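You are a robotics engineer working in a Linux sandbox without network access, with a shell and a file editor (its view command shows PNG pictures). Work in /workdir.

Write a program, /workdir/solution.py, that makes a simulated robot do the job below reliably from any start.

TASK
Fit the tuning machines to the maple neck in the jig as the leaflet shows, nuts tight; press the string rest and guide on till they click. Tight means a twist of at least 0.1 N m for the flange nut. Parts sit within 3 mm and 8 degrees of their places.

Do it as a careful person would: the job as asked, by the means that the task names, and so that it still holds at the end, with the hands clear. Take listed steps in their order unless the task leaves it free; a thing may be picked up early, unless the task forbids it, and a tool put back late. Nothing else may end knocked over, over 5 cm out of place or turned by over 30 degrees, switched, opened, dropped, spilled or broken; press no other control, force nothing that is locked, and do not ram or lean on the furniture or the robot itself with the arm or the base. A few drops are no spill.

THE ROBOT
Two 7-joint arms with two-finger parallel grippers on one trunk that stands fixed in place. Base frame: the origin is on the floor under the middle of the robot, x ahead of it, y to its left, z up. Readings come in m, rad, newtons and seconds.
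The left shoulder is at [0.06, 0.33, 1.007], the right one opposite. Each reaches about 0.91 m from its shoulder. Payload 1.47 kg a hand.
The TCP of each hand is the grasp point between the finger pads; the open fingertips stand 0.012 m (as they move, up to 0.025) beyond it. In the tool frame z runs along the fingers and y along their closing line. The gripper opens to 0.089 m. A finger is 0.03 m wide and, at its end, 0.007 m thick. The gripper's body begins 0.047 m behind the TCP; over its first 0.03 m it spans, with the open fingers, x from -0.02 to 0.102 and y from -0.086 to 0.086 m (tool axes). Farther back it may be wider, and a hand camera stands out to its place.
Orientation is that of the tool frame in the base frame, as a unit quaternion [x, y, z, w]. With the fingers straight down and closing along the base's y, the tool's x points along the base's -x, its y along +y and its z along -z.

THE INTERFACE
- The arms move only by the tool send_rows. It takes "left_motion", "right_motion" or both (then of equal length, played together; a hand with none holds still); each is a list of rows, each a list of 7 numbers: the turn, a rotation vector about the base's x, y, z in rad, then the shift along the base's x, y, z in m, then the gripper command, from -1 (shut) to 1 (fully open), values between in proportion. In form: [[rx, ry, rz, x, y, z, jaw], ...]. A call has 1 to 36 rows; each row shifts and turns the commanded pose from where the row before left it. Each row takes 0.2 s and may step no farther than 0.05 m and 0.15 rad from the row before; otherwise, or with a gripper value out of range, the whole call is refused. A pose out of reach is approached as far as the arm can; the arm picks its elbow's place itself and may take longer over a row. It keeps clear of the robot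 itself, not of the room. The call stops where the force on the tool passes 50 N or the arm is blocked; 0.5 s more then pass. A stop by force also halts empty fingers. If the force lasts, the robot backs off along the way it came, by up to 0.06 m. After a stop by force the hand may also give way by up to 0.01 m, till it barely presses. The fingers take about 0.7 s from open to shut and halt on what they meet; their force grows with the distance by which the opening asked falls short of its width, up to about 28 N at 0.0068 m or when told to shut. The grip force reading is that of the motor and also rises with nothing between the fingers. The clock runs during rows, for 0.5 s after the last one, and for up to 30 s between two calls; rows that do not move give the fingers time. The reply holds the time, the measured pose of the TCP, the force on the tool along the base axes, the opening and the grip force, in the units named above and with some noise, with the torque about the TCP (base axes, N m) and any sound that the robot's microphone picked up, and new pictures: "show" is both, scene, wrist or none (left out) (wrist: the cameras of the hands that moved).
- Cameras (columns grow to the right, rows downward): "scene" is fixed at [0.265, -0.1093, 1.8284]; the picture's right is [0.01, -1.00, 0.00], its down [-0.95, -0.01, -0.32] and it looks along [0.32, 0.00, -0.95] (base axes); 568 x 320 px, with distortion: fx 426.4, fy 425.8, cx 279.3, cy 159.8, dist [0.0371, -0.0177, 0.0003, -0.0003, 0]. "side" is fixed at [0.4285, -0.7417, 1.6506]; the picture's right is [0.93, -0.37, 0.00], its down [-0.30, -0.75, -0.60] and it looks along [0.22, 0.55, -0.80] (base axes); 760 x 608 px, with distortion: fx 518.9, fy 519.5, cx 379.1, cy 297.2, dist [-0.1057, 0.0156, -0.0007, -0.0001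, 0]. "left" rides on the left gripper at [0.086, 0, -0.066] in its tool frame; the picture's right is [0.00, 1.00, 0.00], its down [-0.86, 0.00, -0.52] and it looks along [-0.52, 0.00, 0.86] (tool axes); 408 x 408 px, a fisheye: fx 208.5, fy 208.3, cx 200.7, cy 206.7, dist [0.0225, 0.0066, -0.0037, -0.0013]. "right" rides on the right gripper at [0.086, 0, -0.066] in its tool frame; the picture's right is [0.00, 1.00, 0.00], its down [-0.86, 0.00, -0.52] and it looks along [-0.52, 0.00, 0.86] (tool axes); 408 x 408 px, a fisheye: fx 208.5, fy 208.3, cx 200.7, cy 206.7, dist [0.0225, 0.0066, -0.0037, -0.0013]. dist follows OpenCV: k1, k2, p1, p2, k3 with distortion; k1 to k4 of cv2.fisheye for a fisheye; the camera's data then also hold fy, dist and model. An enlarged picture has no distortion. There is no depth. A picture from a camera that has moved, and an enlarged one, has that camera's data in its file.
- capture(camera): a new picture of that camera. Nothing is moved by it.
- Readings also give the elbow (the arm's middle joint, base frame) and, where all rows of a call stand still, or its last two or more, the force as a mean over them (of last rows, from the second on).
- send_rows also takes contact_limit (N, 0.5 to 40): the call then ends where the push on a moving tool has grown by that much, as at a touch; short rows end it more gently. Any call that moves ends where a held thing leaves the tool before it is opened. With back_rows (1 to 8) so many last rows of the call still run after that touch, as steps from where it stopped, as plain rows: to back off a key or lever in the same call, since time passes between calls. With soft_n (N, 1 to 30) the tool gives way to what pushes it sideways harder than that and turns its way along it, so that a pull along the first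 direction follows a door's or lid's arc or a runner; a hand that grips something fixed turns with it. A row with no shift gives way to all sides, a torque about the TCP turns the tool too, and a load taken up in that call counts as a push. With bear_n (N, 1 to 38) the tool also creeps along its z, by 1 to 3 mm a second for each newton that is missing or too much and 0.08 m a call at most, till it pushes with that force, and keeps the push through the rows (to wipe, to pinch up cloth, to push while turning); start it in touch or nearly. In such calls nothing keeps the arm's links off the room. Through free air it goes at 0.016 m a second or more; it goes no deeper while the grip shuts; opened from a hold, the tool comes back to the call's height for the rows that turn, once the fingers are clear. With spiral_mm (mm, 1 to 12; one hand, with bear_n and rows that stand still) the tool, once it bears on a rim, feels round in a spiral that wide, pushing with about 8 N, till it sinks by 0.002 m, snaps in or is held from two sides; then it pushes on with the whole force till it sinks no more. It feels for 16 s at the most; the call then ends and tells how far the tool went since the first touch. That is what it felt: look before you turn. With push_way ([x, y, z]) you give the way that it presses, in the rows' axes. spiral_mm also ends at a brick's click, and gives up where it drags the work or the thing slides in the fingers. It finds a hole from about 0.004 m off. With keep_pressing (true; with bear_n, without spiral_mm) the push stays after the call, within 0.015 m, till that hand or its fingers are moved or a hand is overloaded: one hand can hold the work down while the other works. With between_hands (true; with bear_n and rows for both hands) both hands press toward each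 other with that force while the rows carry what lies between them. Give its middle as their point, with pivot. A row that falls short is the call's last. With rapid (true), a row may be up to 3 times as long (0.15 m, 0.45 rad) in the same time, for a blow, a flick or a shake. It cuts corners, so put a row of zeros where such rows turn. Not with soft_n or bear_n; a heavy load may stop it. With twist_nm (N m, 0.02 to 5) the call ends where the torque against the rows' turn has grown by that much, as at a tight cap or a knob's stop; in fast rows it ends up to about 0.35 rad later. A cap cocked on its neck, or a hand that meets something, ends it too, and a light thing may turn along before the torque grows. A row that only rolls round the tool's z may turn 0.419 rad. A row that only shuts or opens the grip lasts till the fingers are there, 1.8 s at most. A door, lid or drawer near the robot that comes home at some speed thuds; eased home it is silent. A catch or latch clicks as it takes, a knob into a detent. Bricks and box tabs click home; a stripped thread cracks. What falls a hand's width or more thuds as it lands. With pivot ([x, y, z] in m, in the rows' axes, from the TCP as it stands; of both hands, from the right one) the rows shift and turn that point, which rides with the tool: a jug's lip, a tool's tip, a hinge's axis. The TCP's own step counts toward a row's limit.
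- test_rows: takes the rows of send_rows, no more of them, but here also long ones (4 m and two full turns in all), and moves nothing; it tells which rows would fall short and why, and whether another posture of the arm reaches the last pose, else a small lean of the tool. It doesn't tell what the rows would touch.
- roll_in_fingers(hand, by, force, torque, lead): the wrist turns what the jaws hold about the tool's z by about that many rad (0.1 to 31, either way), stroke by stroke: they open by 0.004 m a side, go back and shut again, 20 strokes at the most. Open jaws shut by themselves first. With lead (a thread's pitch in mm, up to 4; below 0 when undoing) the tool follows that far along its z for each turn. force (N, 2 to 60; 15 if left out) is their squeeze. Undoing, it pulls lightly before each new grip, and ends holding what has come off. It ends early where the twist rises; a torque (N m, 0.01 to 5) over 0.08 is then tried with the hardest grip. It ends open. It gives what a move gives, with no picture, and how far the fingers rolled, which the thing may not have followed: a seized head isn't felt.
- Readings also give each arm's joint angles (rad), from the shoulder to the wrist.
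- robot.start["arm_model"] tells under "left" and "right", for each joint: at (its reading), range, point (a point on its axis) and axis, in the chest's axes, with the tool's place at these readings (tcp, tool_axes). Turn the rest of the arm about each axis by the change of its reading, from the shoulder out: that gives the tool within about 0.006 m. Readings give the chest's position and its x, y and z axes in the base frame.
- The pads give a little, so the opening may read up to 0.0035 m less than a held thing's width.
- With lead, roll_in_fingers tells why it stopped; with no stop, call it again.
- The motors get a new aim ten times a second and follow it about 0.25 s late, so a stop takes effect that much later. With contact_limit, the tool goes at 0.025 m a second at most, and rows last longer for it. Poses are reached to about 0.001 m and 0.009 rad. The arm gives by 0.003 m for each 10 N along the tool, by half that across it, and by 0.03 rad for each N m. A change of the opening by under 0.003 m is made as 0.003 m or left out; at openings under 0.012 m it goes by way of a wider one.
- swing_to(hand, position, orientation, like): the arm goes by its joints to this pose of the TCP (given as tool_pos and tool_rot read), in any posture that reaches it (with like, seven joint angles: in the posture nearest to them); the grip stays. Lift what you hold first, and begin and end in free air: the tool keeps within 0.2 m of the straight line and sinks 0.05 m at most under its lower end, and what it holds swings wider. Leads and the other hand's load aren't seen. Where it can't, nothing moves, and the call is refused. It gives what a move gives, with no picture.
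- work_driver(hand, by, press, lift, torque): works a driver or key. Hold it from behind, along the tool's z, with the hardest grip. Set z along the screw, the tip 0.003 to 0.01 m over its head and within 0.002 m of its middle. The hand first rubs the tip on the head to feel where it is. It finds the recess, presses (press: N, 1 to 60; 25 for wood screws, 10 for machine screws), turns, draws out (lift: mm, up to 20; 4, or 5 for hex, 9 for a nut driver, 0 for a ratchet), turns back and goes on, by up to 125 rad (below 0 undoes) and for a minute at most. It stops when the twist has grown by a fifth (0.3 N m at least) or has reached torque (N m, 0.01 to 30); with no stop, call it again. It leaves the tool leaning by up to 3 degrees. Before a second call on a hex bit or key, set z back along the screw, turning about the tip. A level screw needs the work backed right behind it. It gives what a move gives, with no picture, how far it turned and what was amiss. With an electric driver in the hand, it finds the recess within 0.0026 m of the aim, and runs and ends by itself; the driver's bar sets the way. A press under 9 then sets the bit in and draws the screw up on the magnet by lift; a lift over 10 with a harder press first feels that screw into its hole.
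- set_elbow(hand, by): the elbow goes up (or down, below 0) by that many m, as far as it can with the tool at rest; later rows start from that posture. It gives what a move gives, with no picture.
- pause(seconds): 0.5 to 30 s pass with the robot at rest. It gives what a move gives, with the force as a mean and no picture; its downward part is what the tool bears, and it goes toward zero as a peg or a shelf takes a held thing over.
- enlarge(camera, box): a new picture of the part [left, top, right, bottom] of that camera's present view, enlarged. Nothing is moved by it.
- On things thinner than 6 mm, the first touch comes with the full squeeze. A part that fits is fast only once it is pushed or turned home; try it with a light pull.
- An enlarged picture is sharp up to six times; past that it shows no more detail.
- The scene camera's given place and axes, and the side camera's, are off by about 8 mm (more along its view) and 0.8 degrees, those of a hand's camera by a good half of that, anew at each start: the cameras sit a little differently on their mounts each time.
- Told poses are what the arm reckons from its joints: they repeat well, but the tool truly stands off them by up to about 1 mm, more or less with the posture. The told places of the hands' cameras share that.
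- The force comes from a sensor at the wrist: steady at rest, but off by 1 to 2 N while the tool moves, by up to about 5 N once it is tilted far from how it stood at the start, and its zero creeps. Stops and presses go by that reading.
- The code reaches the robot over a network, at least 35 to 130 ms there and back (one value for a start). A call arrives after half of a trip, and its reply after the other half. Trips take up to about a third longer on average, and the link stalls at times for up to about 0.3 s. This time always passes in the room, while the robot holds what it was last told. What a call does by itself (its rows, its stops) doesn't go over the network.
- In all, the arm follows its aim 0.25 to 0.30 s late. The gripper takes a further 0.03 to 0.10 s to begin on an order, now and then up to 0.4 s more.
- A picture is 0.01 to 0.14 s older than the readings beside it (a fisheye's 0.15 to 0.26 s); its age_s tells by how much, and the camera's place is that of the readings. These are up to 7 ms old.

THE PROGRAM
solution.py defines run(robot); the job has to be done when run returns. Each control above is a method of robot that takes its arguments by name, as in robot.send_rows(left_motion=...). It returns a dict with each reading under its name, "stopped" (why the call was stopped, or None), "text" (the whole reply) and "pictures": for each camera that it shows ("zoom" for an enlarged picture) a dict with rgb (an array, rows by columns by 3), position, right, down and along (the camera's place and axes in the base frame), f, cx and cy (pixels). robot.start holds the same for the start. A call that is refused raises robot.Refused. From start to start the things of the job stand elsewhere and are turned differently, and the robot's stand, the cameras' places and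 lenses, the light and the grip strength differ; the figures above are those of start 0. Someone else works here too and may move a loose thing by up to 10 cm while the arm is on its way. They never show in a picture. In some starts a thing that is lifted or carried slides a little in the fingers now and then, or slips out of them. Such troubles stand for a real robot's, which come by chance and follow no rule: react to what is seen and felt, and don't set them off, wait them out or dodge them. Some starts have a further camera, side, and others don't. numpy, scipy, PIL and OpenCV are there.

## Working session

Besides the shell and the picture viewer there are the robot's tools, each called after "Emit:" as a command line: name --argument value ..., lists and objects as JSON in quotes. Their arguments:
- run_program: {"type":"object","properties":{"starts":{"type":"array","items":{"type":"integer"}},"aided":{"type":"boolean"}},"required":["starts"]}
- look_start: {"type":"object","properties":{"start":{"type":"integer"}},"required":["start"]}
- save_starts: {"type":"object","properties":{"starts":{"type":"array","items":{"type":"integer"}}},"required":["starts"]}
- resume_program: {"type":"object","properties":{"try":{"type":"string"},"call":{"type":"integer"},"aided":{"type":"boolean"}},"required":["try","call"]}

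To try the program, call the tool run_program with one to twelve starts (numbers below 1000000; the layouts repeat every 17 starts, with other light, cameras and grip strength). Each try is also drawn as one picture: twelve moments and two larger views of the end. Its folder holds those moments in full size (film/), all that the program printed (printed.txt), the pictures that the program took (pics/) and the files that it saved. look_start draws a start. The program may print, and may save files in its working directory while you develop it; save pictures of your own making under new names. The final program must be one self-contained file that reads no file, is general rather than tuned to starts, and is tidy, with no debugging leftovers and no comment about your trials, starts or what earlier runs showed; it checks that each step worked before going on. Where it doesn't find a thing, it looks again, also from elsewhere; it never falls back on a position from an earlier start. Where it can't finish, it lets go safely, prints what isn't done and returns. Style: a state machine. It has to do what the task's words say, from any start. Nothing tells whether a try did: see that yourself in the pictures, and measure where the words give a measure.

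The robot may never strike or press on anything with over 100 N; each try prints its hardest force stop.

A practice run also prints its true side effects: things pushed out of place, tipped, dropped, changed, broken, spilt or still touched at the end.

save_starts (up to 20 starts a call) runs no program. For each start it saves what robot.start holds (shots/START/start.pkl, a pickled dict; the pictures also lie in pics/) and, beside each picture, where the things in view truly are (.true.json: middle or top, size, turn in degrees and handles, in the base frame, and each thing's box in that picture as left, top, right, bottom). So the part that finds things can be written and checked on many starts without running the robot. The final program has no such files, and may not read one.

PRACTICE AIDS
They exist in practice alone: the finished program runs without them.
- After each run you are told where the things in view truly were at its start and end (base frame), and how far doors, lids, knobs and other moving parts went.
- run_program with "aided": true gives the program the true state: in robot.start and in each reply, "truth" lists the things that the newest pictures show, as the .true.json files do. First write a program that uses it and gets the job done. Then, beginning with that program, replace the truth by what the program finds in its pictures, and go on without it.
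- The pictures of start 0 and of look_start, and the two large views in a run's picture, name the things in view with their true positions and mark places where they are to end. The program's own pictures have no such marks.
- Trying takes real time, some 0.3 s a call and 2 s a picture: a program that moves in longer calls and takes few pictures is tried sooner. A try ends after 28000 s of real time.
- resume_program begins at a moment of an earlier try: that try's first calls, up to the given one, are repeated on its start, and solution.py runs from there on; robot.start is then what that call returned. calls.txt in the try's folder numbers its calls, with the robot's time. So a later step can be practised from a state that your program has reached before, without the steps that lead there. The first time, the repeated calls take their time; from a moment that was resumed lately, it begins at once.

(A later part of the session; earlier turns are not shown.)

```bash
cd /workdir; ls; wc -l src/*; cat mk.sh; cat src/00_head.py src/10_shapes.py
```

```text
ba.py
ba2.py
c5.py
cal5.npy
dims.py
dims2.py
drop.py
e1.py
e10.py
e11.py
e12.py
e13.py
e14.py
e15.py
e16.py
e17.py
e18.py
e19.py
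e2.py
e3.py
e4.py
e5.py
e6.py
e7.py
e8.py
e9.py
ev.py
g1.py
g2.py
g3.py
lib.py
lib0.py
mk.sh
mont.py
pics
res.sh
runs
shots
solution.py
src
src_v1
src_v2
start0
t1.py
t10.py
t2.py
t3.py
t4.py
t5.py
t6.py
t7.py
t8.py
t9.py
tab.py
tr.py
vis0.py
   95 src/00_head.py
  108 src/10_shapes.py
  211 src/20_vision.py
   49 src/25_find.py
  234 src/27_parts.py
  213 src/30_arm.py
  348 src/40_bench.py
   89 src/45_spanner.py
  573 src/50_job.py
  102 src/dbg.py
 2022 total
#!/bin/bash
# mk.sh exp.py : development build
cat src/[0-8]*.py src/dbg.py "$@" > solution.py; python3 -c "import ast;ast.parse(open('solution.py').read())"; date
"""Fits six tuning machines, their nuts, the string guide and the string rest to a guitar neck."""
import contextlib
import copy
import functools
import itertools

import cv2
import numpy as np
from scipy.optimize import least_squares
from scipy.spatial import ConvexHull
from scipy.spatial.transform import Rotation

MM = 1e-3
UP = np.array([0.0, 0.0, 1.0])


class Trouble(Exception):
    """A step cannot be finished."""


# ---------------------------------------------------------------- geometry

def vec(x=0.0, y=0.0, z=0.0):
    """A vector given in millimetres."""
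    return np.array([x, y, z], float) * MM


def turn(axis, degrees):
    return Rotation.from_euler(axis, degrees, degrees=True).as_matrix()


def rotvec(matrix):
    return Rotation.from_matrix(matrix).as_rotvec()


def angle_between(a, b):
    """The turn from one set of axes to another, in degrees."""
    return np.degrees(norm(rotvec(b @ a.T)))


def wrap(degrees, period=360.0):
    return (degrees + period / 2) % period - period / 2


def heading(v):
    return np.degrees(np.arctan2(v[1], v[0]))


def norm(v):
    return np.linalg.norm(v, axis=-1)


class Pose:
    """A rigid placement; a @ b chains two, a(points) maps points."""

    def __init__(self, p=(0.0, 0.0, 0.0), R=np.eye(3)):
        self.p, self.R = np.array(p, float), np.array(R, float)

    def __call__(self, points):
        return np.asarray(points) @ self.R.T + self.p

    def __matmul__(self, other):
        return Pose(self(other.p), self.R @ other.R)

    def inverse(self):
        return Pose(-self.p @ self.R, self.R.T)

    def shifted(self, by):
        return Pose(self.p + by, self.R)

    def raised(self, by):
        return self.shifted(by * UP)

    def twisted(self, twist):
        """Shifted by twist[:3] and turned about its own origin by twist[3:], in outer axes."""
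        return Pose(self.p + twist[:3], Rotation.from_rotvec(twist[3:]).as_matrix() @ self.R)

    @property
    def yaw(self):
        return heading(self.R[:, 1]) - 90.0

    @property
    def tilt(self):
        return np.degrees(np.arccos(np.clip(self.R[2, 2], -1.0, 1.0)))


def upright(p, yaw=0.0):
    return Pose(p, turn('z', yaw))


def pointing(yaw, pitch=0.0):
    """Tool axes with the fingers down; a pitch above 0 leans the tool so that its camera rises."""
    return turn('z', yaw) @ turn('y', 180.0 + pitch)


# ---------------------------------------------------------------- shapes (millimetres)

def box(x0, x1, y0, y1, z0, z1):
    return np.array(list(itertools.product((x0, x1), (y0, y1), (z0, z1))), float)


def lathe(profile, sides=24, phase=0.0):
    """The corners of a body of revolution about z, from (radius, height) pairs."""
    a = np.radians(phase) + np.arange(sides) * 2 * np.pi / sides
    return np.concatenate([np.c_[r * np.cos(a), r * np.sin(a), np.full(sides, z)] for r, z in profile])


def blocked(planes, points, rays, margin):
    """Which of the segments from points along rays pass through a convex solid."""
    gap = points @ planes[:, :3].T + planes[:, 3] + margin
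    rate = rays @ planes[:, :3].T
    rate[np.abs(rate) < 1e-12] = 1e-12
    t = -gap / rate
    return np.where(rate > 0, t, 1.0).min(1) > np.where(rate < 0, t, 0.0).max(1).clip(0.0)


def hull_planes(corners):
    return np.unique(ConvexHull(corners).equations.round(7), axis=0)


class Shape:
    """Convex solids and flat rims, kept as points along their edges."""

    def __init__(self, solids, rims=(), step=1.0, outline=False):
        self.outline = outline
        self.solids = [corners * MM for corners in solids]
        self.planes = [hull_planes(corners) for corners in self.solids]
        edges = []
        for index, corners in enumerate(self.solids):
            hull = ConvexHull(corners)
            normals = hull.equations[:, :3]
            for face, side in itertools.product(range(len(normals)), range(3)):
                other = hull.neighbors[face, side]
                bend = normals[face] @ normals[other]
                if other > face and bend < 0.9999:
                    a, b = corners[np.delete(hull.simplices[face], side)]
                    edges.append((a, b, normals[face], normals[other], index, bend < 0.88 and not outline))
        for rim in rims:
            edges += [(a * MM, b * MM, UP, UP, -1, True) for a, b in zip(rim[:-1], rim[1:])]
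        rows = []
        for a, b, *rest in edges:
            count = max(1, round(norm(b - a) / (step * MM)))
            rows += [(a + (b - a) * (i + 0.5) / count, (b - a) / norm(b - a), *rest) for i in range(count)]
        self.points, self.tangents, self.left, self.right, self.solid, self.crease = map(np.array, zip(*rows))

    def only(self, keep):
        """The same solids with just those edge points for which keep holds."""
        chosen = keep(self.points / MM)
        for name in ('points', 'tangents', 'left', 'right', 'solid', 'crease'):
            setattr(self, name, getattr(self, name)[chosen])
        return self

    def seen_from(self, eye):
        """Indices of the edge points that show from eye, which is given in the shape's frame."""
        rays = eye - self.points
        a, b = (rays * self.left).sum(1) > 0, (rays * self.right).sum(1) > 0
        shown = np.flatnonzero((a != b) | (self.crease & a & b))
        for index, planes in enumerate(self.planes):
            back = rays[shown] * (0.3 if self.outline else 0.0)
            hidden = blocked(planes, self.points[shown] - back, rays[shown] + back, -2e-5 if self.outline else 2e-5)
            shown = shown[~hidden | (self.solid[shown] == index)]
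        return shown


def circle(radius, x=0.0, y=0.0, z=0.0):
    ring = lathe([(radius, z)], 32) + [x, y, 0.0]
    return np.r_[ring, ring[:1]]


def rectangle(x, y):
    return np.array([[x, y, 0], [-x, y, 0], [-x, -y, 0], [x, -y, 0], [x, y, 0]], float)


# The jig's frame lies on its plate amid the nests, the neck's on the headstock amid the holes;
# y runs toward the headstock's end. A part's frame lies in the middle of its foot.
POSTS = np.array([[x, y, 0.0] for y in (-40.0, 0.0, 40.0) for x in (24.0, -24.0)])
HOLE_RADIUS = 5.25
NEST_WALLS = [box(-14.5, -11.5, -14.5, 14.5, 0, 5.8), box(-11.5, 14.5, 11.5, 14.5, 0, 5.8),
              box(-11.5, 14.5, -14.5, -11.5, 0, 5.8), box(11.5, 14.5, 5.1, 11.5, 0, 5.8),
              box(11.5, 14.5, -11.5, -5.1, 0, 5.8)]
NESTS = Shape([(wall + [26.0, y, 0.0]) * [np.sign(x), 1, 1] for x, y, _ in POSTS for wall in NEST_WALLS],
              step=2.5, outline=True)
HOLES = Shape([], [circle(HOLE_RADIUS, x, y) for x, y, _ in POSTS])
TUNER = Shape([box(-10.6, 10.6, -8.7, 12.5, 0.2, 11.6),
               lathe([(4.35, 11.6), (4.35, 32.4), (3.3, 33.5)]),
               lathe([(3.1, 33.5), (3.1, 43.6), (2.05, 44.7)]),
               lathe([(1.75, 12.5), (1.75, 24.1)], 16)[:, [0, 2, 1]] + [0, 0, 6.6],
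               np.array([[s * x, y, z] for s in (-1, 1) for z in (5.0, 9.2)
                         for x, y in ((4.7, 24.1), (9.55, 31.85), (6.9, 38.8))])])
NUT = Shape([lathe([(8.9, 0), (8.9, 1.0)]), lathe([(8.1, 1.0), (8.1, 8.1)], 6, 30)], [circle(4.85, z=8.1)], step=0.7)
GUIDE = Shape([lathe([(5.5, 0), (5.5, 9.0)]), lathe([(6.2, 9.0), (6.2, 10.5), (5.2, 11.4)])], step=0.7, outline=True)
REST = Shape([box(-20.9, 20.9, -2.8, 2.8, 0, 11.6)], outline=True)
FLAT_REST = Shape([box(-20.9, 20.9, -5.8, 5.8, 0, 5.6)], outline=True)
POST = Shape([lathe([(4.35, 0), (4.35, 6.4), (3.3, 7.5)]), lathe([(3.1, 7.5), (3.1, 17.6), (2.05, 18.7)])], step=0.5)
PIN = Shape([lathe([(2.0, 0), (2.0, 6.0), (1.3, 6.8)])], step=0.4, outline=True)
SLOT = Shape([box(-21.2, 21.2, 3.7, 9.0, 0, 3.0), box(-21.3, 21.3, -60, -3.7, 0, 5.0)],
             outline=True).only(lambda points: points[:, 1] > -25)
BOARD = Shape([box(-135, 135, -460, 460, -9, 0)], [rectangle(135 - d, 460 - d) for d in (5, 10, 15)], step=3.0)
PLATE = Shape([box(-67.5, 67.5, -545, 85, -15, 0)], step=3.0)
PLATE_END = Shape([box(-67.5, 67.5, -45, 100, -15, 0)], step=2.0).only(lambda points: points[:, 1] < 70)
NECK = Shape([box(-24, 24, -520, -88.8, 0, 11), box(-37, 37, -100, 80, -14, 0)], step=3.0)
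```

```bash
cd /workdir; cat src/20_vision.py src/25_find.py
```

```text
# ---------------------------------------------------------------- pictures

CAMERA_MOUNT = Pose([0.0864, 0.0, -0.0666], turn('y', -31.245) @ turn('z', 90.0))
FREE = np.eye(6)
SLIDING = FREE[:, [0, 1]]
PLANAR = FREE[:, [0, 1, 5]]
LEVEL = FREE[:, [0, 1, 2, 5]]
TUMBLING = FREE[:, [0, 1, 3, 4, 5]]


class Lens:
    """Maps between points in a camera's frame and pixels."""

    def __init__(self, data):
        self.f = np.array([data['f'], data.get('fy', data['f'])])
        self.centre = np.array([data['cx'], data['cy']])
        self.size = np.array(data['rgb'].shape[1::-1])
        self.bend = np.array(data['dist'], float) if data.get('model') == 'fisheye' else None

    def project(self, v):
        if self.bend is None:
            return v[..., :2] / np.maximum(v[..., 2:], 1e-6) * self.f + self.centre
        r = np.maximum(norm(v[..., :2]), 1e-12)
        angle = np.minimum(np.arctan2(r, v[..., 2]), 1.4)
        radius = angle * (1 + sum(k * angle ** (2 * i + 2) for i, k in enumerate(self.bend)))
        return v[..., :2] * (radius / r)[..., None] * self.f + self.centre

    def covers(self, pixels):
        return ((pixels > 3) & (pixels < self.size - 4)).all(-1)


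def cover(mask, pixels, border):
    """Clears the convex patch that the pixels span in a mask, with a border round it."""
    outline = cv2.convexHull(np.round(pixels.clip(-9999, 9999)).astype(np.int32))
    cv2.fillConvexPoly(mask, outline, 0)
    cv2.polylines(mask, [outline], True, 0, border)


class View:
    """A picture from a hand's camera, with the pose that the tool had."""

    def __init__(self, data, tcp, mount, opening):
        self.rgb, self.lens = data['rgb'], Lens(data)
        axes = Rotation.from_matrix(np.array([data['right'], data['down'], data['along']]).T).as_matrix()
        self.tool = Pose(tcp, axes @ CAMERA_MOUNT.R.T)
        self.camera = self.tool @ mount
        self.tones = cv2.GaussianBlur(np.sqrt(self.rgb.astype(np.float32) / 255 + 0.01), (0, 0), 0.9)
        self.screens = [hull_planes(self.tool(corners)) for corners in hand_solids(opening)]

    def project(self, points):
        return self.lens.project((np.asarray(points) - self.camera.p) @ self.camera.R)

    def cast(self, points, z):
        """Where the lines of sight through the points meet that height."""
        rays = points - self.camera.p
        return self.camera.p + rays * (z - self.camera.p[2]) / rays[..., 2:]

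    def scale(self, point):
        """Pixels to the metre at that point."""
        return self.lens.f[0] / ((point - self.camera.p) @ self.camera.R[:, 2])

    def behind(self, *things):
        """The same view, minding that these placed shapes hide what lies behind them."""
        view = copy.copy(self)
        view.screens = self.screens + [hull_planes(pose(solid)) for shape, pose in things for solid in shape.solids]
        return view

    def uncovered(self, things):
        """A mask of the pixels that lie clear of these placed shapes."""
        mask = np.ones(self.tones.shape[:2], np.float32)
        for shape, pose in things:
            for solid in shape.solids:
                cover(mask, self.project(pose(solid)), 9)
        return mask

    def without(self, things):
        """The same view with these placed shapes painted out."""
        view, kept = copy.copy(self), self.uncovered(things)
        around = cv2.GaussianBlur(self.tones * kept[..., None], (0, 0), 12)
        around /= cv2.GaussianBlur(kept, (0, 0), 12)[..., None] + 1e-6
        share = cv2.GaussianBlur(kept, (0, 0), 2)[..., None]
        view.tones = share * self.tones + (1 - share) * around
        return view

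    def shows(self, points):
        """Which points lie in the picture and are not behind the hand or another screen."""
        shown = self.lens.covers(self.project(points))
        for planes in self.screens:
            shown &= ~blocked(planes, points, self.camera.p - points, 0.0)
        return shown

    def sample(self, image, pixels):
        pixels = pixels.astype(np.float32)
        return cv2.remap(image, pixels[..., 0], pixels[..., 1], cv2.INTER_LINEAR, borderMode=cv2.BORDER_REPLICATE)

    def edges(self, shape, pose):
        """Indices, places and picture directions of those of a shape's edge points that show."""
        index = shape.seen_from(pose.inverse()(self.camera.p))
        index = index[self.shows(pose(shape.points[index]))]
        points = pose(shape.points[index])
        along = self.project(points + shape.tangents[index] @ pose.R.T * 1e-4) - self.project(points)
        return index, points, along / (norm(along)[:, None] + 1e-12)

    def snap(self, points, along, reach):
        """For each point the nearest clear edge across it: where it lies, its normal and its weight."""
        pixels, across = self.project(points), along[:, ::-1] * [-1, 1]
        steps = np.arange(-reach - 1, reach + 1.01, 0.5)
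        line = pixels[:, None] + across[:, None] * steps[:, None]
        tones = np.mean([self.sample(self.tones, line + k * along[:, None]) for k in (-2, 0, 2)], 0)
        slope = norm(tones[:, 2:] - tones[:, :-2])
        before, middle, after, steps = slope[:, :-2], slope[:, 1:-1], slope[:, 2:], steps[2:-2]
        merit = ((middle >= before) & (middle >= after)) * np.minimum(middle, 0.06) * np.exp(-(steps / reach) ** 2)
        pick = np.arange(len(points)), merit.argmax(1)
        curve = np.minimum(before[pick] - 2 * middle[pick] + after[pick], -1e-9)
        offset = steps[pick[1]] + np.clip(0.25 * (before[pick] - after[pick]) / curve, -0.5, 0.5)
        weight = np.minimum(middle[pick] / 0.04, 1.0) ** 2 * (merit[pick] > 0)
        return pixels + across * offset[:, None], across, weight


def finger_reach(opening):
    """How far the fingertips stand beyond the TCP at that opening."""
    return np.interp(opening / MM, (0, 8, 14, 30, 42, 55, 70, 89), (24.4, 25.0, 25.2, 25.0, 23.8, 21.9, 18.9, 12.1)) * MM


@functools.lru_cache
def hand_solids(opening):
    """The fingers, their links and the gripper's body, a little oversize, in the tool's frame."""
    half, tip = opening / MM / 2, finger_reach(opening) / MM
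    finger = [box(-15.5, 15.5, half - 0.3, half + 7.5, tip - 45, tip + 0.3),
              np.r_[box(-11, 11, half, half + 14, tip - 14, tip - 13), box(-11, 11, half, half + 17, tip - 45, tip - 44)],
              np.r_[box(-21, 21, half, half + 21, tip - 34, tip - 33), box(-21, 21, 5, half + 50, -50, -49)]]
    return [c * [1, side, 1] * MM for c in finger for side in (-1, 1)] + [box(-40, 35, -50, 50, -100, -45) * MM]


@functools.lru_cache
def hand_planes(opening):
    """The faces of the hand's solids, of its camera and of the wrist."""
    camera, wrist = box(30, 106, -20, 20, -100, -47) * MM, box(-48, 48, -48, 48, -290, -100) * MM
    return [hull_planes(corners) for corners in hand_solids(opening) + [camera, wrist]]


def refine(views, shape, pose, freedom, reaches=(6, 4, 3, 2)):
    """Moves a shape within its freedom till its edges lie on the pictures' edges."""
    for reach in reaches:
        matches = []
        for view in views:
            index, points, along = view.edges(shape, pose)
            if len(index):
                matches.append((view, shape.points[index], *view.snap(points, along, reach)))
        if not matches:
            break
        strength = np.concatenate([match[4] for match in matches])

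        def misses(trial):
            return np.concatenate([((view.project(trial(points)) - found) * across).sum(1)
                                   for view, points, found, across, _ in matches])

        for _ in range(4):
            miss = misses(pose)
            slopes = np.array([misses(pose.twisted(1e-5 * way)) - miss for way in freedom.T]).T / 1e-5
            weighted = slopes.T * strength / (1 + (miss / (0.3 * reach)) ** 2)
            damping = np.diag(1e6 * norm(freedom[:3].T) ** 2 + 100.0)
            pose = pose.twisted(-freedom @ np.linalg.solve(weighted @ slopes + damping, weighted @ miss))
    return pose


def support(views, shape, pose):
    """The share of a shape's showing edges that the pictures bear out."""
    votes = []
    for view in views:
        index, points, along = view.edges(shape, pose)
        if len(index):
            found, _, weight = view.snap(points, along, 4)
            slack = max(0.8, 0.2 * MM * view.scale(pose.p))
            votes.append(np.sqrt(weight) * np.exp(-0.5 * (norm(found - view.project(points)) / slack) ** 2))
    return float(np.concatenate(votes).mean()) if votes else 0.0


def edge_field(tones, blur):
    """At each pixel the cosine and sine of twice the edge's normal, weighted by how clear the edge is."""
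    tones = cv2.GaussianBlur(tones, (0, 0), blur)
    gx, gy = cv2.Sobel(tones, cv2.CV_32F, 1, 0) / 8, cv2.Sobel(tones, cv2.CV_32F, 0, 1) / 8
    xx, xy, yy = (gx * gx).sum(2), (gx * gy).sum(2), (gy * gy).sum(2)
    return np.dstack([xx - yy, 2 * xy]) / (xx + yy + 0.006 ** 2)[..., None]


def search(view, shape, poses, radius, step, keep, favour):
    """Slides a shape level about each of the poses and returns the places where it fits best."""
    field = edge_field(view.tones, max(0.5, 0.5 * step * view.scale(poses[0].p)))
    line = np.arange(-radius, radius + step / 2, step)
    shifts = np.array([[x, y, 0.0] for x in line for y in line if np.hypot(x, y) <= radius + step / 2])
    found = []
    for pose in poses:
        index, points, along = view.edges(shape, pose)
        if len(index) < 20:
            continue
        few = slice(None, None, len(index) // 100 + 1)
        points, (tx, ty) = points[few], along[few].T
        seen = view.sample(field, view.project(shifts[:, None] + points))
        merit = (seen[..., 0] * (ty * ty - tx * tx) - seen[..., 1] * 2 * tx * ty).mean(1) * favour(pose, shifts)
        found.append((merit.max(), pose.shifted(shifts[merit.argmax()])))
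    return [pose for _, pose in sorted(found, key=lambda entry: -entry[0])[:keep]]


def locate(view, shape, poses, radius, freedom, step=0.7 * MM, keep=3, favour=lambda pose, shifts: 1.0):
    """The best fit of a shape near the poses, with its support; favour weighs a pose, so shifted, by other signs."""
    starts = search(view, shape, poses, radius, step, keep, favour) + poses[:1]
    fits = [refine([view], shape, pose, freedom) for pose in starts]
    return max(((pose, support([view], shape, pose) * favour(pose, vec())) for pose in fits), key=lambda fit: fit[1])


# ---------------------------------------------------------------- finding things

def grid(xs, ys):
    return np.stack(np.meshgrid(xs, ys, 0.0, indexing='ij'), -1)[:, :, 0]


def plan_view(view, frame, xs, ys):
    """The picture as seen from straight above, on a grid in a level frame, and where it is valid."""
    pixels = view.project(frame(grid(xs, ys)))
    return view.sample(view.rgb, pixels).astype(np.float32), view.lens.covers(pixels)


def find_headstock(view, heights):
    """The place where six dark spots on maple best match the holes, and how well they do."""
    step = 1.5 * MM
    xs, ys = np.arange(0.2, 0.9, step), np.arange(-0.35, 0.45, step)
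    best = 0.0, None
    for z in heights:
        rgb, valid = plan_view(view, Pose(z * UP), xs, ys)
        around = cv2.morphologyEx(cv2.GaussianBlur(rgb, (0, 0), 1.0), cv2.MORPH_CLOSE, np.ones((11, 11)))
        maple = valid & (around[..., 0] > 1.3 * around[..., 2]) & (around[..., 0] > 40)
        spots = maple * (1 - cv2.GaussianBlur(rgb[..., 0], (0, 0), 1.5) / (around[..., 0] + 1))
        for yaw in range(-45, 46, 3):
            shifts = np.round(POSTS @ turn('z', yaw).T * MM / step).astype(int)[:, :2]
            match = np.min([np.roll(spots, -shift, (0, 1)) for shift in shifts], 0)
            i, j = np.unravel_index(match.argmax(), match.shape)
            if match[i, j] > best[0]:
                best = match[i, j], upright([xs[i], ys[j], z], yaw)
    return best


def fit_holes(view, guess, radius):
    """The headstock's pose in one picture, and its support."""
    trials = [guess.raised(z * MM) @ upright(vec(), yaw) for z in (-12, -6, 0, 6, 12) for yaw in (-3, 0, 3)]
    return locate(view, HOLES, trials, radius, FREE)


def fit_mount(sightings, mount, neck):
    """The camera's true place on its hand, and the neck's pose, from sightings of the holes."""
    def misses(x):
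        holes = neck.twisted(LEVEL @ x[6:])(POSTS * MM)
        return np.concatenate([(view.lens.project((view.tool @ mount.twisted(x[:6])).inverse()(holes))
                                - view.project(seen(POSTS * MM))).ravel() / view.scale(seen.p) / (0.2 * MM)
                               for view, seen in sightings] + [x[:3] / vec(6, 6, 1), x[3:6] / 0.01])

    fit = least_squares(misses, np.zeros(10), x_scale=1e-3, loss='soft_l1')
    return mount.twisted(fit.x[:6]), neck.twisted(LEVEL @ fit.x[6:]), np.sqrt(np.mean(fit.fun ** 2)) * 0.2 * MM
```

```bash
cd /workdir; cat src/27_parts.py src/30_arm.py
```

```text
# ---------------------------------------------------------------- loose parts

BOARD_HALF = vec(135, 460, 0)
BOARD_THICKNESS = 9 * MM
FLANGE_RADIUS = 8.9 * MM


def brass(rgb, mat):
    red, green, blue = np.moveaxis(rgb / mat, -1, 0)
    return (red - blue > 0.4 * (red + blue)) & (green < 0.85 * red) & (green > 0.4 * red)


def pale(rgb, mat):
    ratio = rgb / mat
    return (ratio.min(-1) > 1.25) & (ratio.min(-1) > 0.7 * ratio.max(-1))


def dark(rgb, mat):
    """Dark spots, but not dark lines or areas."""
    grey = cv2.GaussianBlur(rgb.mean(-1), (0, 0), 2.5)
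    lines = np.ones((1, 35)), np.ones((35, 1)), np.eye(25), np.eye(25)[::-1]
    around = np.min([cv2.morphologyEx(grey, cv2.MORPH_CLOSE, np.uint8(line)) for line in lines], 0)
    return np.clip(5 * (1 - grey / (around + 1)), 0, 1) * (grey < 0.75 * mat.mean(-1))


class Kind:
    """A sort of part, with lengths given in millimetres.

    count: how many the kit has.
    width, opening, height: what the jaws close on, how far they open for it and how high their tips stay.
    period: the turn about z after which it looks the same; 0 for a round part.
    colour, patch: a test for a telling colour, and points of its top that have it.
    least, sure: how well a survey and a close picture must bear it out.
    lies, waist: the tilts and rolls at which it rests when it has fallen over, and where on its axis to take it then.
    guises: the kinds that are the same part, on one of its faces or another.
    """

    def __init__(self, name, shape, count, width, opening, height=0.0, period=360, colour=None, patch=(),
                 least=1.0, sure=1.0, lies=(), waist=0.0):
        self.name, self.shape, self.count, self.period, self.guises = name, shape, count, period, [self]
        self.width, self.opening, self.height = width * MM, opening * MM, height * MM
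        self.colour, self.patch, self.least, self.sure = colour, np.array(patch, float) * MM, least, sure
        self.lies, self.waist = lies, waist * MM
        self.freedom = PLANAR if period else SLIDING
        self.middle = (shape.points.min(0) + shape.points.max(0)) / 2
        self.radius = norm(shape.points - self.middle).max()

    def hold(self, yaw, pitch=0.0, offset=0.0):
        """The tool's pose in the part's frame; leaning fingers take the part by their lower corner."""
        R, side = pointing(0.0, pitch), np.copysign(1.0, pitch)
        inset = np.clip(1.2 / np.tan(np.radians(abs(pitch) + 1e-6)), 5.0, 15.0)
        corner = R @ (vec(-15.0 * side) + finger_reach(self.width) * UP)
        return upright(vec(), yaw) @ Pose(vec(inset * side + offset) + self.height * UP - corner, R)

    def holds(self, yaws, pitches=(0, 8, 16, 24, 28, -8, -16), offsets=()):
        """Ways to hold the part, each with a measure of how awkward it is."""
        ways = [(pitch, 0.0) for pitch in pitches] + [(0, offset) for offset in offsets]
        return [(self.hold(yaw, pitch, offset), max(pitch, -1.5 * pitch) / 6 + abs(offset) / 5)
                for yaw in yaws for pitch, offset in ways]

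    def resting(self, spot, R):
        """The pose in which the part, so turned, rests on a spot."""
        return Pose(spot - min(0.0, (self.shape.points @ R[2]).min()) * UP, R)


class Part:
    """A part where it was seen, and how well the pictures bore that out."""

    def __init__(self, kind, pose, merit=1.0):
        self.kind, self.pose, self.merit = kind, pose, merit

    @property
    def points(self):
        return self.pose(self.kind.shape.points)

    @property
    def placed(self):
        return self.kind.shape, self.pose

    @property
    def sure(self):
        return self.merit >= self.kind.sure

    @property
    def toppled(self):
        return self.pose.tilt > 60.0


BAR = [(x, 0, 5) for x in range(-17, 18, 4)]
TUNERS = Kind('tuner', TUNER, 6, 8.7, 18, 13.0, 360, pale, [(x, y, 9) for x in (-4, 4) for y in (28, 35)], 0.5, 0.42,
              lies=[(90, 90), (90, -90), (103, 90), (103, -90), (95, 0), (136, 180)], waist=18)
NUTS = Kind('nut', NUT, 6, 13.9, 23, 2.3, 60, brass, lathe([(6.2, 8)], 12), 0.28, 0.6,
            lies=[(105, 0), (180, 0)], waist=5)
GUIDES = Kind('string guide', GUIDE, 1, 12.5, 22, 2.3, 0, dark, lathe([(4, 11)], 8), 0.3, 0.65,
              lies=[(86, 0), (180, 0)], waist=5)
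RESTS = Kind('string rest', REST, 1, 6.1, 18, 7.0, 180, pale, BAR, 0.6, 0.5)
FLAT_RESTS = Kind('string rest', FLAT_REST, 1, 42.0, 52, 2.0, 180, pale, BAR, 0.6, 0.5)
RESTS.guises = FLAT_RESTS.guises = [RESTS, FLAT_RESTS]
NECKS = Kind('neck', NECK, 1, 47.6, 68)


def beyond_edge(board, point):
    """How far a point lies outside the board's nearest edge, and the level way out across that edge."""
    local = board.inverse()(point)
    axis = np.argmax((np.abs(local) - BOARD_HALF)[:2])
    return abs(local[axis]) - BOARD_HALF[axis], board.R[:, axis] * np.sign(local[axis])


class Survey:
    """Pictures taken from one place, joined to a plan of the board's end at the height of the parts' tops."""

    def __init__(self, views, board):
        self.views, self.frame = views, board @ Pose(vec(-175, 185, 9))
        xs, ys = np.arange(365) * MM, np.arange(325) * MM
        self.rgb, self.free = np.zeros((len(xs), len(ys), 3), np.float32), np.zeros((len(xs), len(ys)), np.uint8)
        for view in views:
            rgb, valid = plan_view(view, self.frame, xs, ys)
            self.rgb[valid], self.free[valid] = rgb[valid], 1
        self.field = edge_field(np.sqrt(self.rgb / 255 + 0.01), 1.0) * cv2.erode(self.free, np.ones((7, 7)))[..., None]
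        self.beyond = (np.abs((board.inverse() @ self.frame)(grid(xs, ys))) - BOARD_HALF)[..., :2].max(-1)
        on_mat = (self.beyond < -3 * MM) & (self.free > 0)
        self.hue = np.median(self.rgb[on_mat], 0)
        mat = np.where(on_mat[..., None], self.rgb, self.hue)
        self.mat = cv2.medianBlur(mat.astype(np.uint8), 71) + 1.0

    def matched(self, image, points, weights):
        """The weighted mean of the image at the points, for every shift of them."""
        stencil = np.zeros((91, 91), np.float32)
        np.add.at(stencil, tuple(np.round(points[:, :2] / MM).astype(int).T + 45), weights / len(points))
        return cv2.filter2D(image.astype(np.float32), -1, stencil, borderType=cv2.BORDER_CONSTANT)

    def merits(self, kind, pose, coloured):
        """For each place, how well the edges, along and across, and the colour of a part so turned match the plan."""
        shown = kind.shape.seen_from(pose.inverse()(UP))
        points, (tx, ty, _) = pose(kind.shape.points[shown]), (kind.shape.tangents[shown] @ pose.R.T).T
        top = np.abs(points[:, 2] - 9 * MM) < 5 * MM
        along = np.abs(kind.shape.tangents[shown, 0]) > 0.7
        edges = [self.matched(self.field[..., 0], points[side], (tx * tx - ty * ty)[side])
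                 - self.matched(self.field[..., 1], points[side], (2 * tx * ty)[side])
                 for side in (top & along, top & ~along)]
        return np.sqrt(np.prod(np.clip(edges, 0, 1), 0)) * self.matched(coloured, pose(kind.patch), 1.0)

    def claim(self, part):
        """Marks what the part covers in the plan as taken."""
        for solid in part.kind.shape.solids:
            spots = self.frame.inverse()(self.views[0].cast(part.pose(solid), self.frame.p[2])) / MM
            cover(self.free, spots[:, 1::-1], 5)

    def find(self, kind, count, avoid=(), strictness=1.0):
        """Up to so many parts of that kind on or close by the board, the clearest first, but none at the spots to avoid."""
        if count <= 0:
            return []
        coloured = kind.colour(self.rgb, self.mat) * self.free
        trials = [(guise, upright(vec(), yaw)) for guise in kind.guises for yaw in range(0, kind.period or 1, 6)]
        merits = np.array([self.merits(guise, pose, coloured) for guise, pose in trials])
        best, which, parts = merits.max(0) * (self.beyond < 18 * MM), merits.argmax(0), []
        for spot in avoid:
            i, j, _ = self.frame.inverse()(spot) / MM
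            cv2.circle(best, (int(j), int(i)), 8, 0.0, -1)
        while len(parts) < count and best.max() > strictness * kind.least:
            i, j = np.unravel_index(best.argmax(), best.shape)
            guise, pose = trials[which[i, j]]
            pose = refine(self.views, guise.shape, self.frame @ Pose(vec(i, j, -9), pose.R), guise.freedom)
            parts.append(Part(guise, pose, best[i, j]))
            self.claim(parts[-1])
            cv2.circle(best, (int(j), int(i)), 12, 0.0, -1)
            best *= self.free
        return parts


def changes(before, after, frame, known):
    """The spots of a level plan at which the later picture shows something new but the known shapes, with their sizes."""
    plan = frame(grid(np.arange(-0.16, 0.3, 2 * MM), np.arange(-0.2, 0.56, 2 * MM)))
    old, new = (view.sample(view.tones, view.project(plan)) for view in (before, after))
    near = np.ones((3, 3))
    differs = np.maximum(new - cv2.dilate(old, near), cv2.erode(old, near) - new).max(-1) > 0.05
    has_edges = cv2.morphologyEx(new, cv2.MORPH_GRADIENT, np.ones((5, 5))).max(-1) > 0.1
    points = plan[differs & has_edges & (after.sample(after.uncovered(known), after.project(plan)) > 0.5)]
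    points, spots = points[before.shows(points) & after.shows(points)], []
    while len(points) > 5 and len(spots) < 6:
        trials = points[::len(points) // 500 + 1]
        close = norm(points - trials[:, None]) < 14 * MM
        patch = points[close[close.sum(1).argmax()]]
        spots.append((len(patch), patch.mean(0)))
        points = points[norm(points - patch.mean(0)) > 28 * MM]
    return spots


def stances(part, board):
    """The ways in which a surveyed part may stand: kind, trial poses and their range beyond the board's edge."""
    beyond, out = beyond_edge(board, part.pose.p)
    for kind in part.kind.guises:
        yaws = {0: [0], 60: range(0, 60, 10)}.get(kind.period, (-5, 0, 5))
        poses = [part.pose @ upright(vec(), yaw) for yaw in yaws]
        yield kind, poses, (-np.inf, 2 * MM)
        if beyond > -8 * MM:
            yield kind, [pose.raised(-BOARD_THICKNESS) for pose in poses], (4 * MM, np.inf)
        if beyond > -8 * MM and kind is NUTS:
            for tilt in np.radians((31, 37, 43, 49, 55)):
                lean = np.r_[(FLANGE_RADIUS * np.sin(tilt) - BOARD_THICKNESS) * UP, np.cross(UP, out) * tilt]
                yield kind, [pose.twisted(lean) for pose in poses], (-3 * MM, 11 * MM)


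def inspect(view, part, board):
    """What a close picture makes of a surveyed part."""
    view, fits = view.behind((BOARD, board.raised(-1.5 * MM))), [Part(part.kind, part.pose, 0.0)]
    for kind, poses, (low, high) in stances(part, board):
        pose, merit = locate(view, kind.shape, poses, 13 * MM, kind.freedom, keep=2)
        if low < beyond_edge(board, pose.p)[0] < high:
            fits.append(Part(kind, pose, merit))
    return max(fits, key=lambda fit: fit.merit)


def identify(view, kind, spot, mat):
    """The best fit, near a spot and resting at its height, of a part that may stand or lie in any way."""
    frame, line = Pose(spot + vec(z=8)), np.arange(-90, 91) * MM
    coloured = kind.colour(plan_view(view, frame, line, line)[0], mat)

    def favour(pose, shifts):
        patch = view.cast(shifts[..., None, :] + pose(kind.patch), frame.p[2])
        i, j, _ = np.round((patch - frame.p) / MM).astype(int).clip(-90, 90).T + 90
        return np.minimum(1.0, 0.5 + coloured[i, j].mean(0))

    fits = []
    for guise, (tilt, roll) in itertools.product(kind.guises, [(0, 0), *kind.lies]):
        yaws = range(0, (kind.period or 1) if tilt % 180 == 0 else 360, 10)
        turns = [turn('z', yaw) @ turn('x', tilt) @ turn('z', roll) for yaw in yaws]
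        poses = [guise.resting(spot - R @ guise.middle * [1, 1, 0], R) for R in turns]
        pose, merit = locate(view, guise.shape, poses, 28 * MM, TUMBLING if kind is TUNERS else PLANAR, MM, 3, favour)
        R = pose.R if pose.tilt > 8.0 else turn('z', pose.yaw)
        fits.append(Part(guise, Pose(view.cast(pose.p, guise.resting(spot, R).p[2]), R), merit))
        log('  lie', tilt, roll, merit, favour(pose, vec()), pose)
    return max(fits, key=lambda fit: fit.merit + 0.1 * (not fit.toppled))

# ---------------------------------------------------------------- arms

FULL_OPENING = 0.089
DOWNWARD = [0.0, 0.0, -1.0]


def righted(tool):
    """The same pose, but with the fingers straight down if they lean far."""
    return tool if tool.tilt > 145.0 else Pose(tool.p, pointing(tool.yaw))


class Arm:
    """One arm with its gripper and its camera; held is a kind of part and the tool's pose in that part's frame."""

    def __init__(self, robot, side):
        self.robot, self.side, self.reading = robot, side, robot.start
        self.shoulder = np.array(robot.start['chest position']) + robot.start['arm_model'][side]['point'][0]
        self.outward = np.sign(self.shoulder[1])
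        self.lens = Lens(robot.start['pictures'][side])
        self.mount = CAMERA_MOUNT
        self.held, self.clicked = None, False
        self.aim = self.pose
        self.jaw = float(np.clip(2 * self.opening / FULL_OPENING - 1, -1, 1))

    # ---- readings

    def read(self, name):
        return np.array(self.reading[f'{self.side}_{name}'], float)

    @property
    def pose(self):
        return Pose(self.read('tool_pos'), Rotation.from_quat(self.read('tool_rot')).as_matrix())

    @property
    def opening(self):
        return float(self.read('width'))

    @property
    def load(self):
        return -self.read('force')[2]

    def call(self, control, **arguments):
        """Uses one of the robot's controls, minding clicks and slips; returns why it was stopped, if it was."""
        self.reading = getattr(self.robot, control)(**arguments)
        self.clicked |= 'snap' in str(self.reading.get('heard'))
        stopped = self.reading['stopped'] or ''
        if self.held and ('left the tool' in stopped or self.opening < 0.4 * self.held[0].width):
            name, self.held, self.aim = self.held[0].name, None, self.pose
            raise Trouble(f'the {name} has slipped out of the fingers')
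        return stopped

    # ---- reach

    def wrist(self, pose):
        """The way from the shoulder to the wrist with the tool at that pose."""
        return pose.p - 0.247 * pose.R[:, 2] - self.shoulder

    def slack(self, pose):
        """How much farther out the arm could still reach than to that pose."""
        wrist = self.wrist(pose)
        along = wrist @ pose.R[:, 2]
        return 0.647 - np.hypot(along, np.sqrt(max(wrist @ wrist - along ** 2, 0.0)) - 0.076)

    def facing(self, point):
        """The tool's yaw over that point with the last joint in the middle of its range."""
        return heading(point - self.shoulder) + 180.0

    def winding(self, pose):
        """How far the last joint stands from the middle of its range at that pose, in degrees."""
        return wrap(pose.yaw - self.facing(pose.p))

    def reaches(self, pose):
        """Whether the arm gets there with some slack, and without swinging its elbow out near the shoulder."""
        least = np.interp(norm(self.wrist(pose)[:2]), (0.22, 0.27, 0.36), (60.0, -20.0, -155.0))
        return self.slack(pose) > 6 * MM and least < self.outward * self.winding(pose) < 155.0

    def clearance(self, pose, opening, points):
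        """How near the hand at that pose comes to the points, up to 1 cm."""
        local = pose.inverse()(points[norm(points - pose.p) < (0.15 if pose.tilt > 145.0 else 0.3)])
        return min((local @ planes[:, :3].T + planes[:, 3]).max(1).min(initial=0.01) for planes in hand_planes(opening))

    # ---- moves

    def send(self, poses, hold=0, **options):
        """Plays the poses as rows; tells whether a stop ended them early."""
        poses = list(poses)
        poses += [poses[-1] if poses else self.aim] * hold
        for first in range(0, len(poses), 36):
            path = [self.aim] + poses[first:first + 36]
            rows = [[*rotvec(b.R @ a.R.T).tolist(), *(b.p - a.p).tolist(), self.jaw] for a, b in zip(path, path[1:])]
            stopped = self.call('send_rows', **{f'{self.side}_motion': rows}, **options)
            if "row's line" in stopped:
                way = (path[-1].p - path[0].p) / max(norm(path[-1].p - path[0].p), 1e-9)
                self.aim = path[0].shifted(way * (way @ (self.pose.p - path[0].p)))
            else:
                self.aim = self.pose if stopped else path[-1]
            if stopped:
                return True
        return False

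    def trim(self):
        """At rest in free air: draws the reckoned aim toward where the tool really stands."""
        miss = np.r_[self.pose.p - self.aim.p, rotvec(self.pose.R @ self.aim.R.T)]
        self.aim = self.aim.twisted(miss * (1.0 if norm(miss[:3]) > 1.5 * MM or norm(miss[3:]) > 0.025 else 0.4))

    def path(self, start, goal, step=0.04):
        """Poses along a straight line; the tool turns the way round that the last joint allows."""
        spin = wrap(goal.yaw - start.yaw)
        if abs(spin) > 25.0:
            now = self.winding(start)
            if angle_between(start.R, self.aim.R) < 1.0:
                joint = self.outward * np.degrees(self.read('joint angles')[6])
                now = joint + wrap(now - joint)
            spin += 360.0 * round((self.winding(goal) - now - spin) / 360.0)
        lean = rotvec(start.R.T @ turn('z', -spin) @ goal.R)
        count = np.ceil(max(norm(goal.p - start.p) / step, (abs(np.radians(spin)) + norm(lean)) / 0.145) - 1e-6)
        return [Pose(start.p + t * (goal.p - start.p),
                     turn('z', t * spin) @ start.R @ Rotation.from_rotvec(t * lean).as_matrix())
                for t in np.arange(1, count + 1) / max(count, 1)]

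    def go(self, *goals, step=0.04):
        """Moves through free air by way of the goals and comes to rest."""
        poses = []
        for goal in goals:
            poses += self.path(poses[-1] if poses else self.aim, goal, step)
        if self.send(poses, hold=4):
            raise Trouble(f'the {self.side} arm was stopped on its way')
        self.trim()

    def travel(self, goal, height):
        """Goes to the goal by way of that height."""
        first, last = (pose.raised(max(0.0, height - pose.p[2])) for pose in (self.aim, goal))
        self.go(first, righted(first), righted(last), last, goal)

    def swing(self, goal):
        """Goes by the joints to a goal in free air, which also brings the arm back to its usual posture."""
        posture = np.radians([-self.outward * heading(goal.p - self.shoulder), -15, 0, 125, 0, 70, 0])
        try:
            self.call('swing_to', hand=self.side, position=goal.p.tolist(),
                      orientation=Rotation.from_matrix(goal.R).as_quat().tolist(), like=posture.tolist())
            self.aim = goal
            self.trim()
        except self.robot.Refused:
            self.go(goal)

    def settle(self, goal, within=0.4 * MM):
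        """Brings the tool to rest within that distance, sideways, of the goal."""
        self.go(goal)
        for _ in range(3):
            miss = self.pose.p - goal.p
            if norm(miss[:2]) < within and abs(miss[2]) < 2 * within:
                return
            self.go(goal.raised(2 * MM), goal)

    def rise(self, by):
        """Draws the tool straight up, from where it really stands."""
        self.aim = Pose(self.pose.p, self.aim.R)
        self.go(self.aim.raised(min(by, 8 * MM)), self.aim.raised(by), step=0.015)

    # ---- touching

    def touch(self, goal, force=3.0, slow=8 * MM, hold=0):
        """Moves toward the goal, over the last stretch slowly; tells whether something was met on the way."""
        way = self.aim.p - goal.p
        poses = self.path(self.aim, goal.shifted(way * slow / norm(way)), 5 * MM) if norm(way) > slow else []
        return self.send(poses + self.path(poses[-1] if poses else self.aim, goal, 1.5 * MM), hold, contact_limit=force)

    def feel_in(self, goal, within):
        """Lowers what is held to the goal, feeling round for the hole if it lands on a rim; tells whether it is in."""
        self.touch(goal.raised(-2 * MM), slow=12 * MM)
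        log('down', (self.pose.p - goal.p) * 1e3, self.read('force'))
        if self.pose.p[2] - goal.p[2] > within:
            self.send([], hold=3, bear_n=7, spiral_mm=2.5, push_way=DOWNWARD)
            log('spiral', (self.pose.p - goal.p) * 1e3, self.read('force'), (self.reading['stopped'] or '')[28:70])
        return self.pose.p[2] - goal.p[2] < within

    def press(self, forces):
        """Bears down with each of the forces in turn till something clicks; tells whether it has."""
        for force in forces:
            if not self.clicked:
                self.send([], hold=6, bear_n=force, soft_n=2, push_way=DOWNWARD)
                log('press', force, self.pose.p * 1e3, self.read('force'))
        return self.clicked

    def grip(self, opening):
        """Drives the jaws to that opening, or onto what lies between them, and returns the opening reached."""
        self.jaw = float(np.clip(2 * opening / FULL_OPENING - 1, -1, 1))
        self.send([], hold=2)
        return self.opening

    def release(self):
        opening, self.held = self.held[0].opening, None
        self.grip(opening)

    # ---- looking

    def look(self, point=None, radius=0.0):
        """A whole picture, or one enlarged to that radius about a point."""
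        if point is None:
            data = self.robot.capture(camera=self.side)['pictures'][self.side]
        else:
            camera = self.pose @ self.mount
            half = int(np.clip(self.lens.f[0] * radius / norm(point - camera.p), 34, 130))
            x, y = np.clip(self.lens.project(camera.inverse()(point)), half, self.lens.size - half).astype(int).tolist()
            data = self.robot.enlarge(camera=self.side, box=[x - half, y - half, x + half, y + half])['pictures']['zoom']
        return View(data, self.read('tool_pos'), self.mount, self.opening)

    def viewpoint(self, point, distance, angle, winding=0.0):
        """The tool's pose from which the camera sees a point that many degrees off the tool's axis."""
        R, a = pointing(self.facing(point) + winding), np.radians(angle)
        return Pose(point - R @ (self.mount.p + distance * np.array([-np.sin(a), 0.0, np.cos(a)])), R)
```

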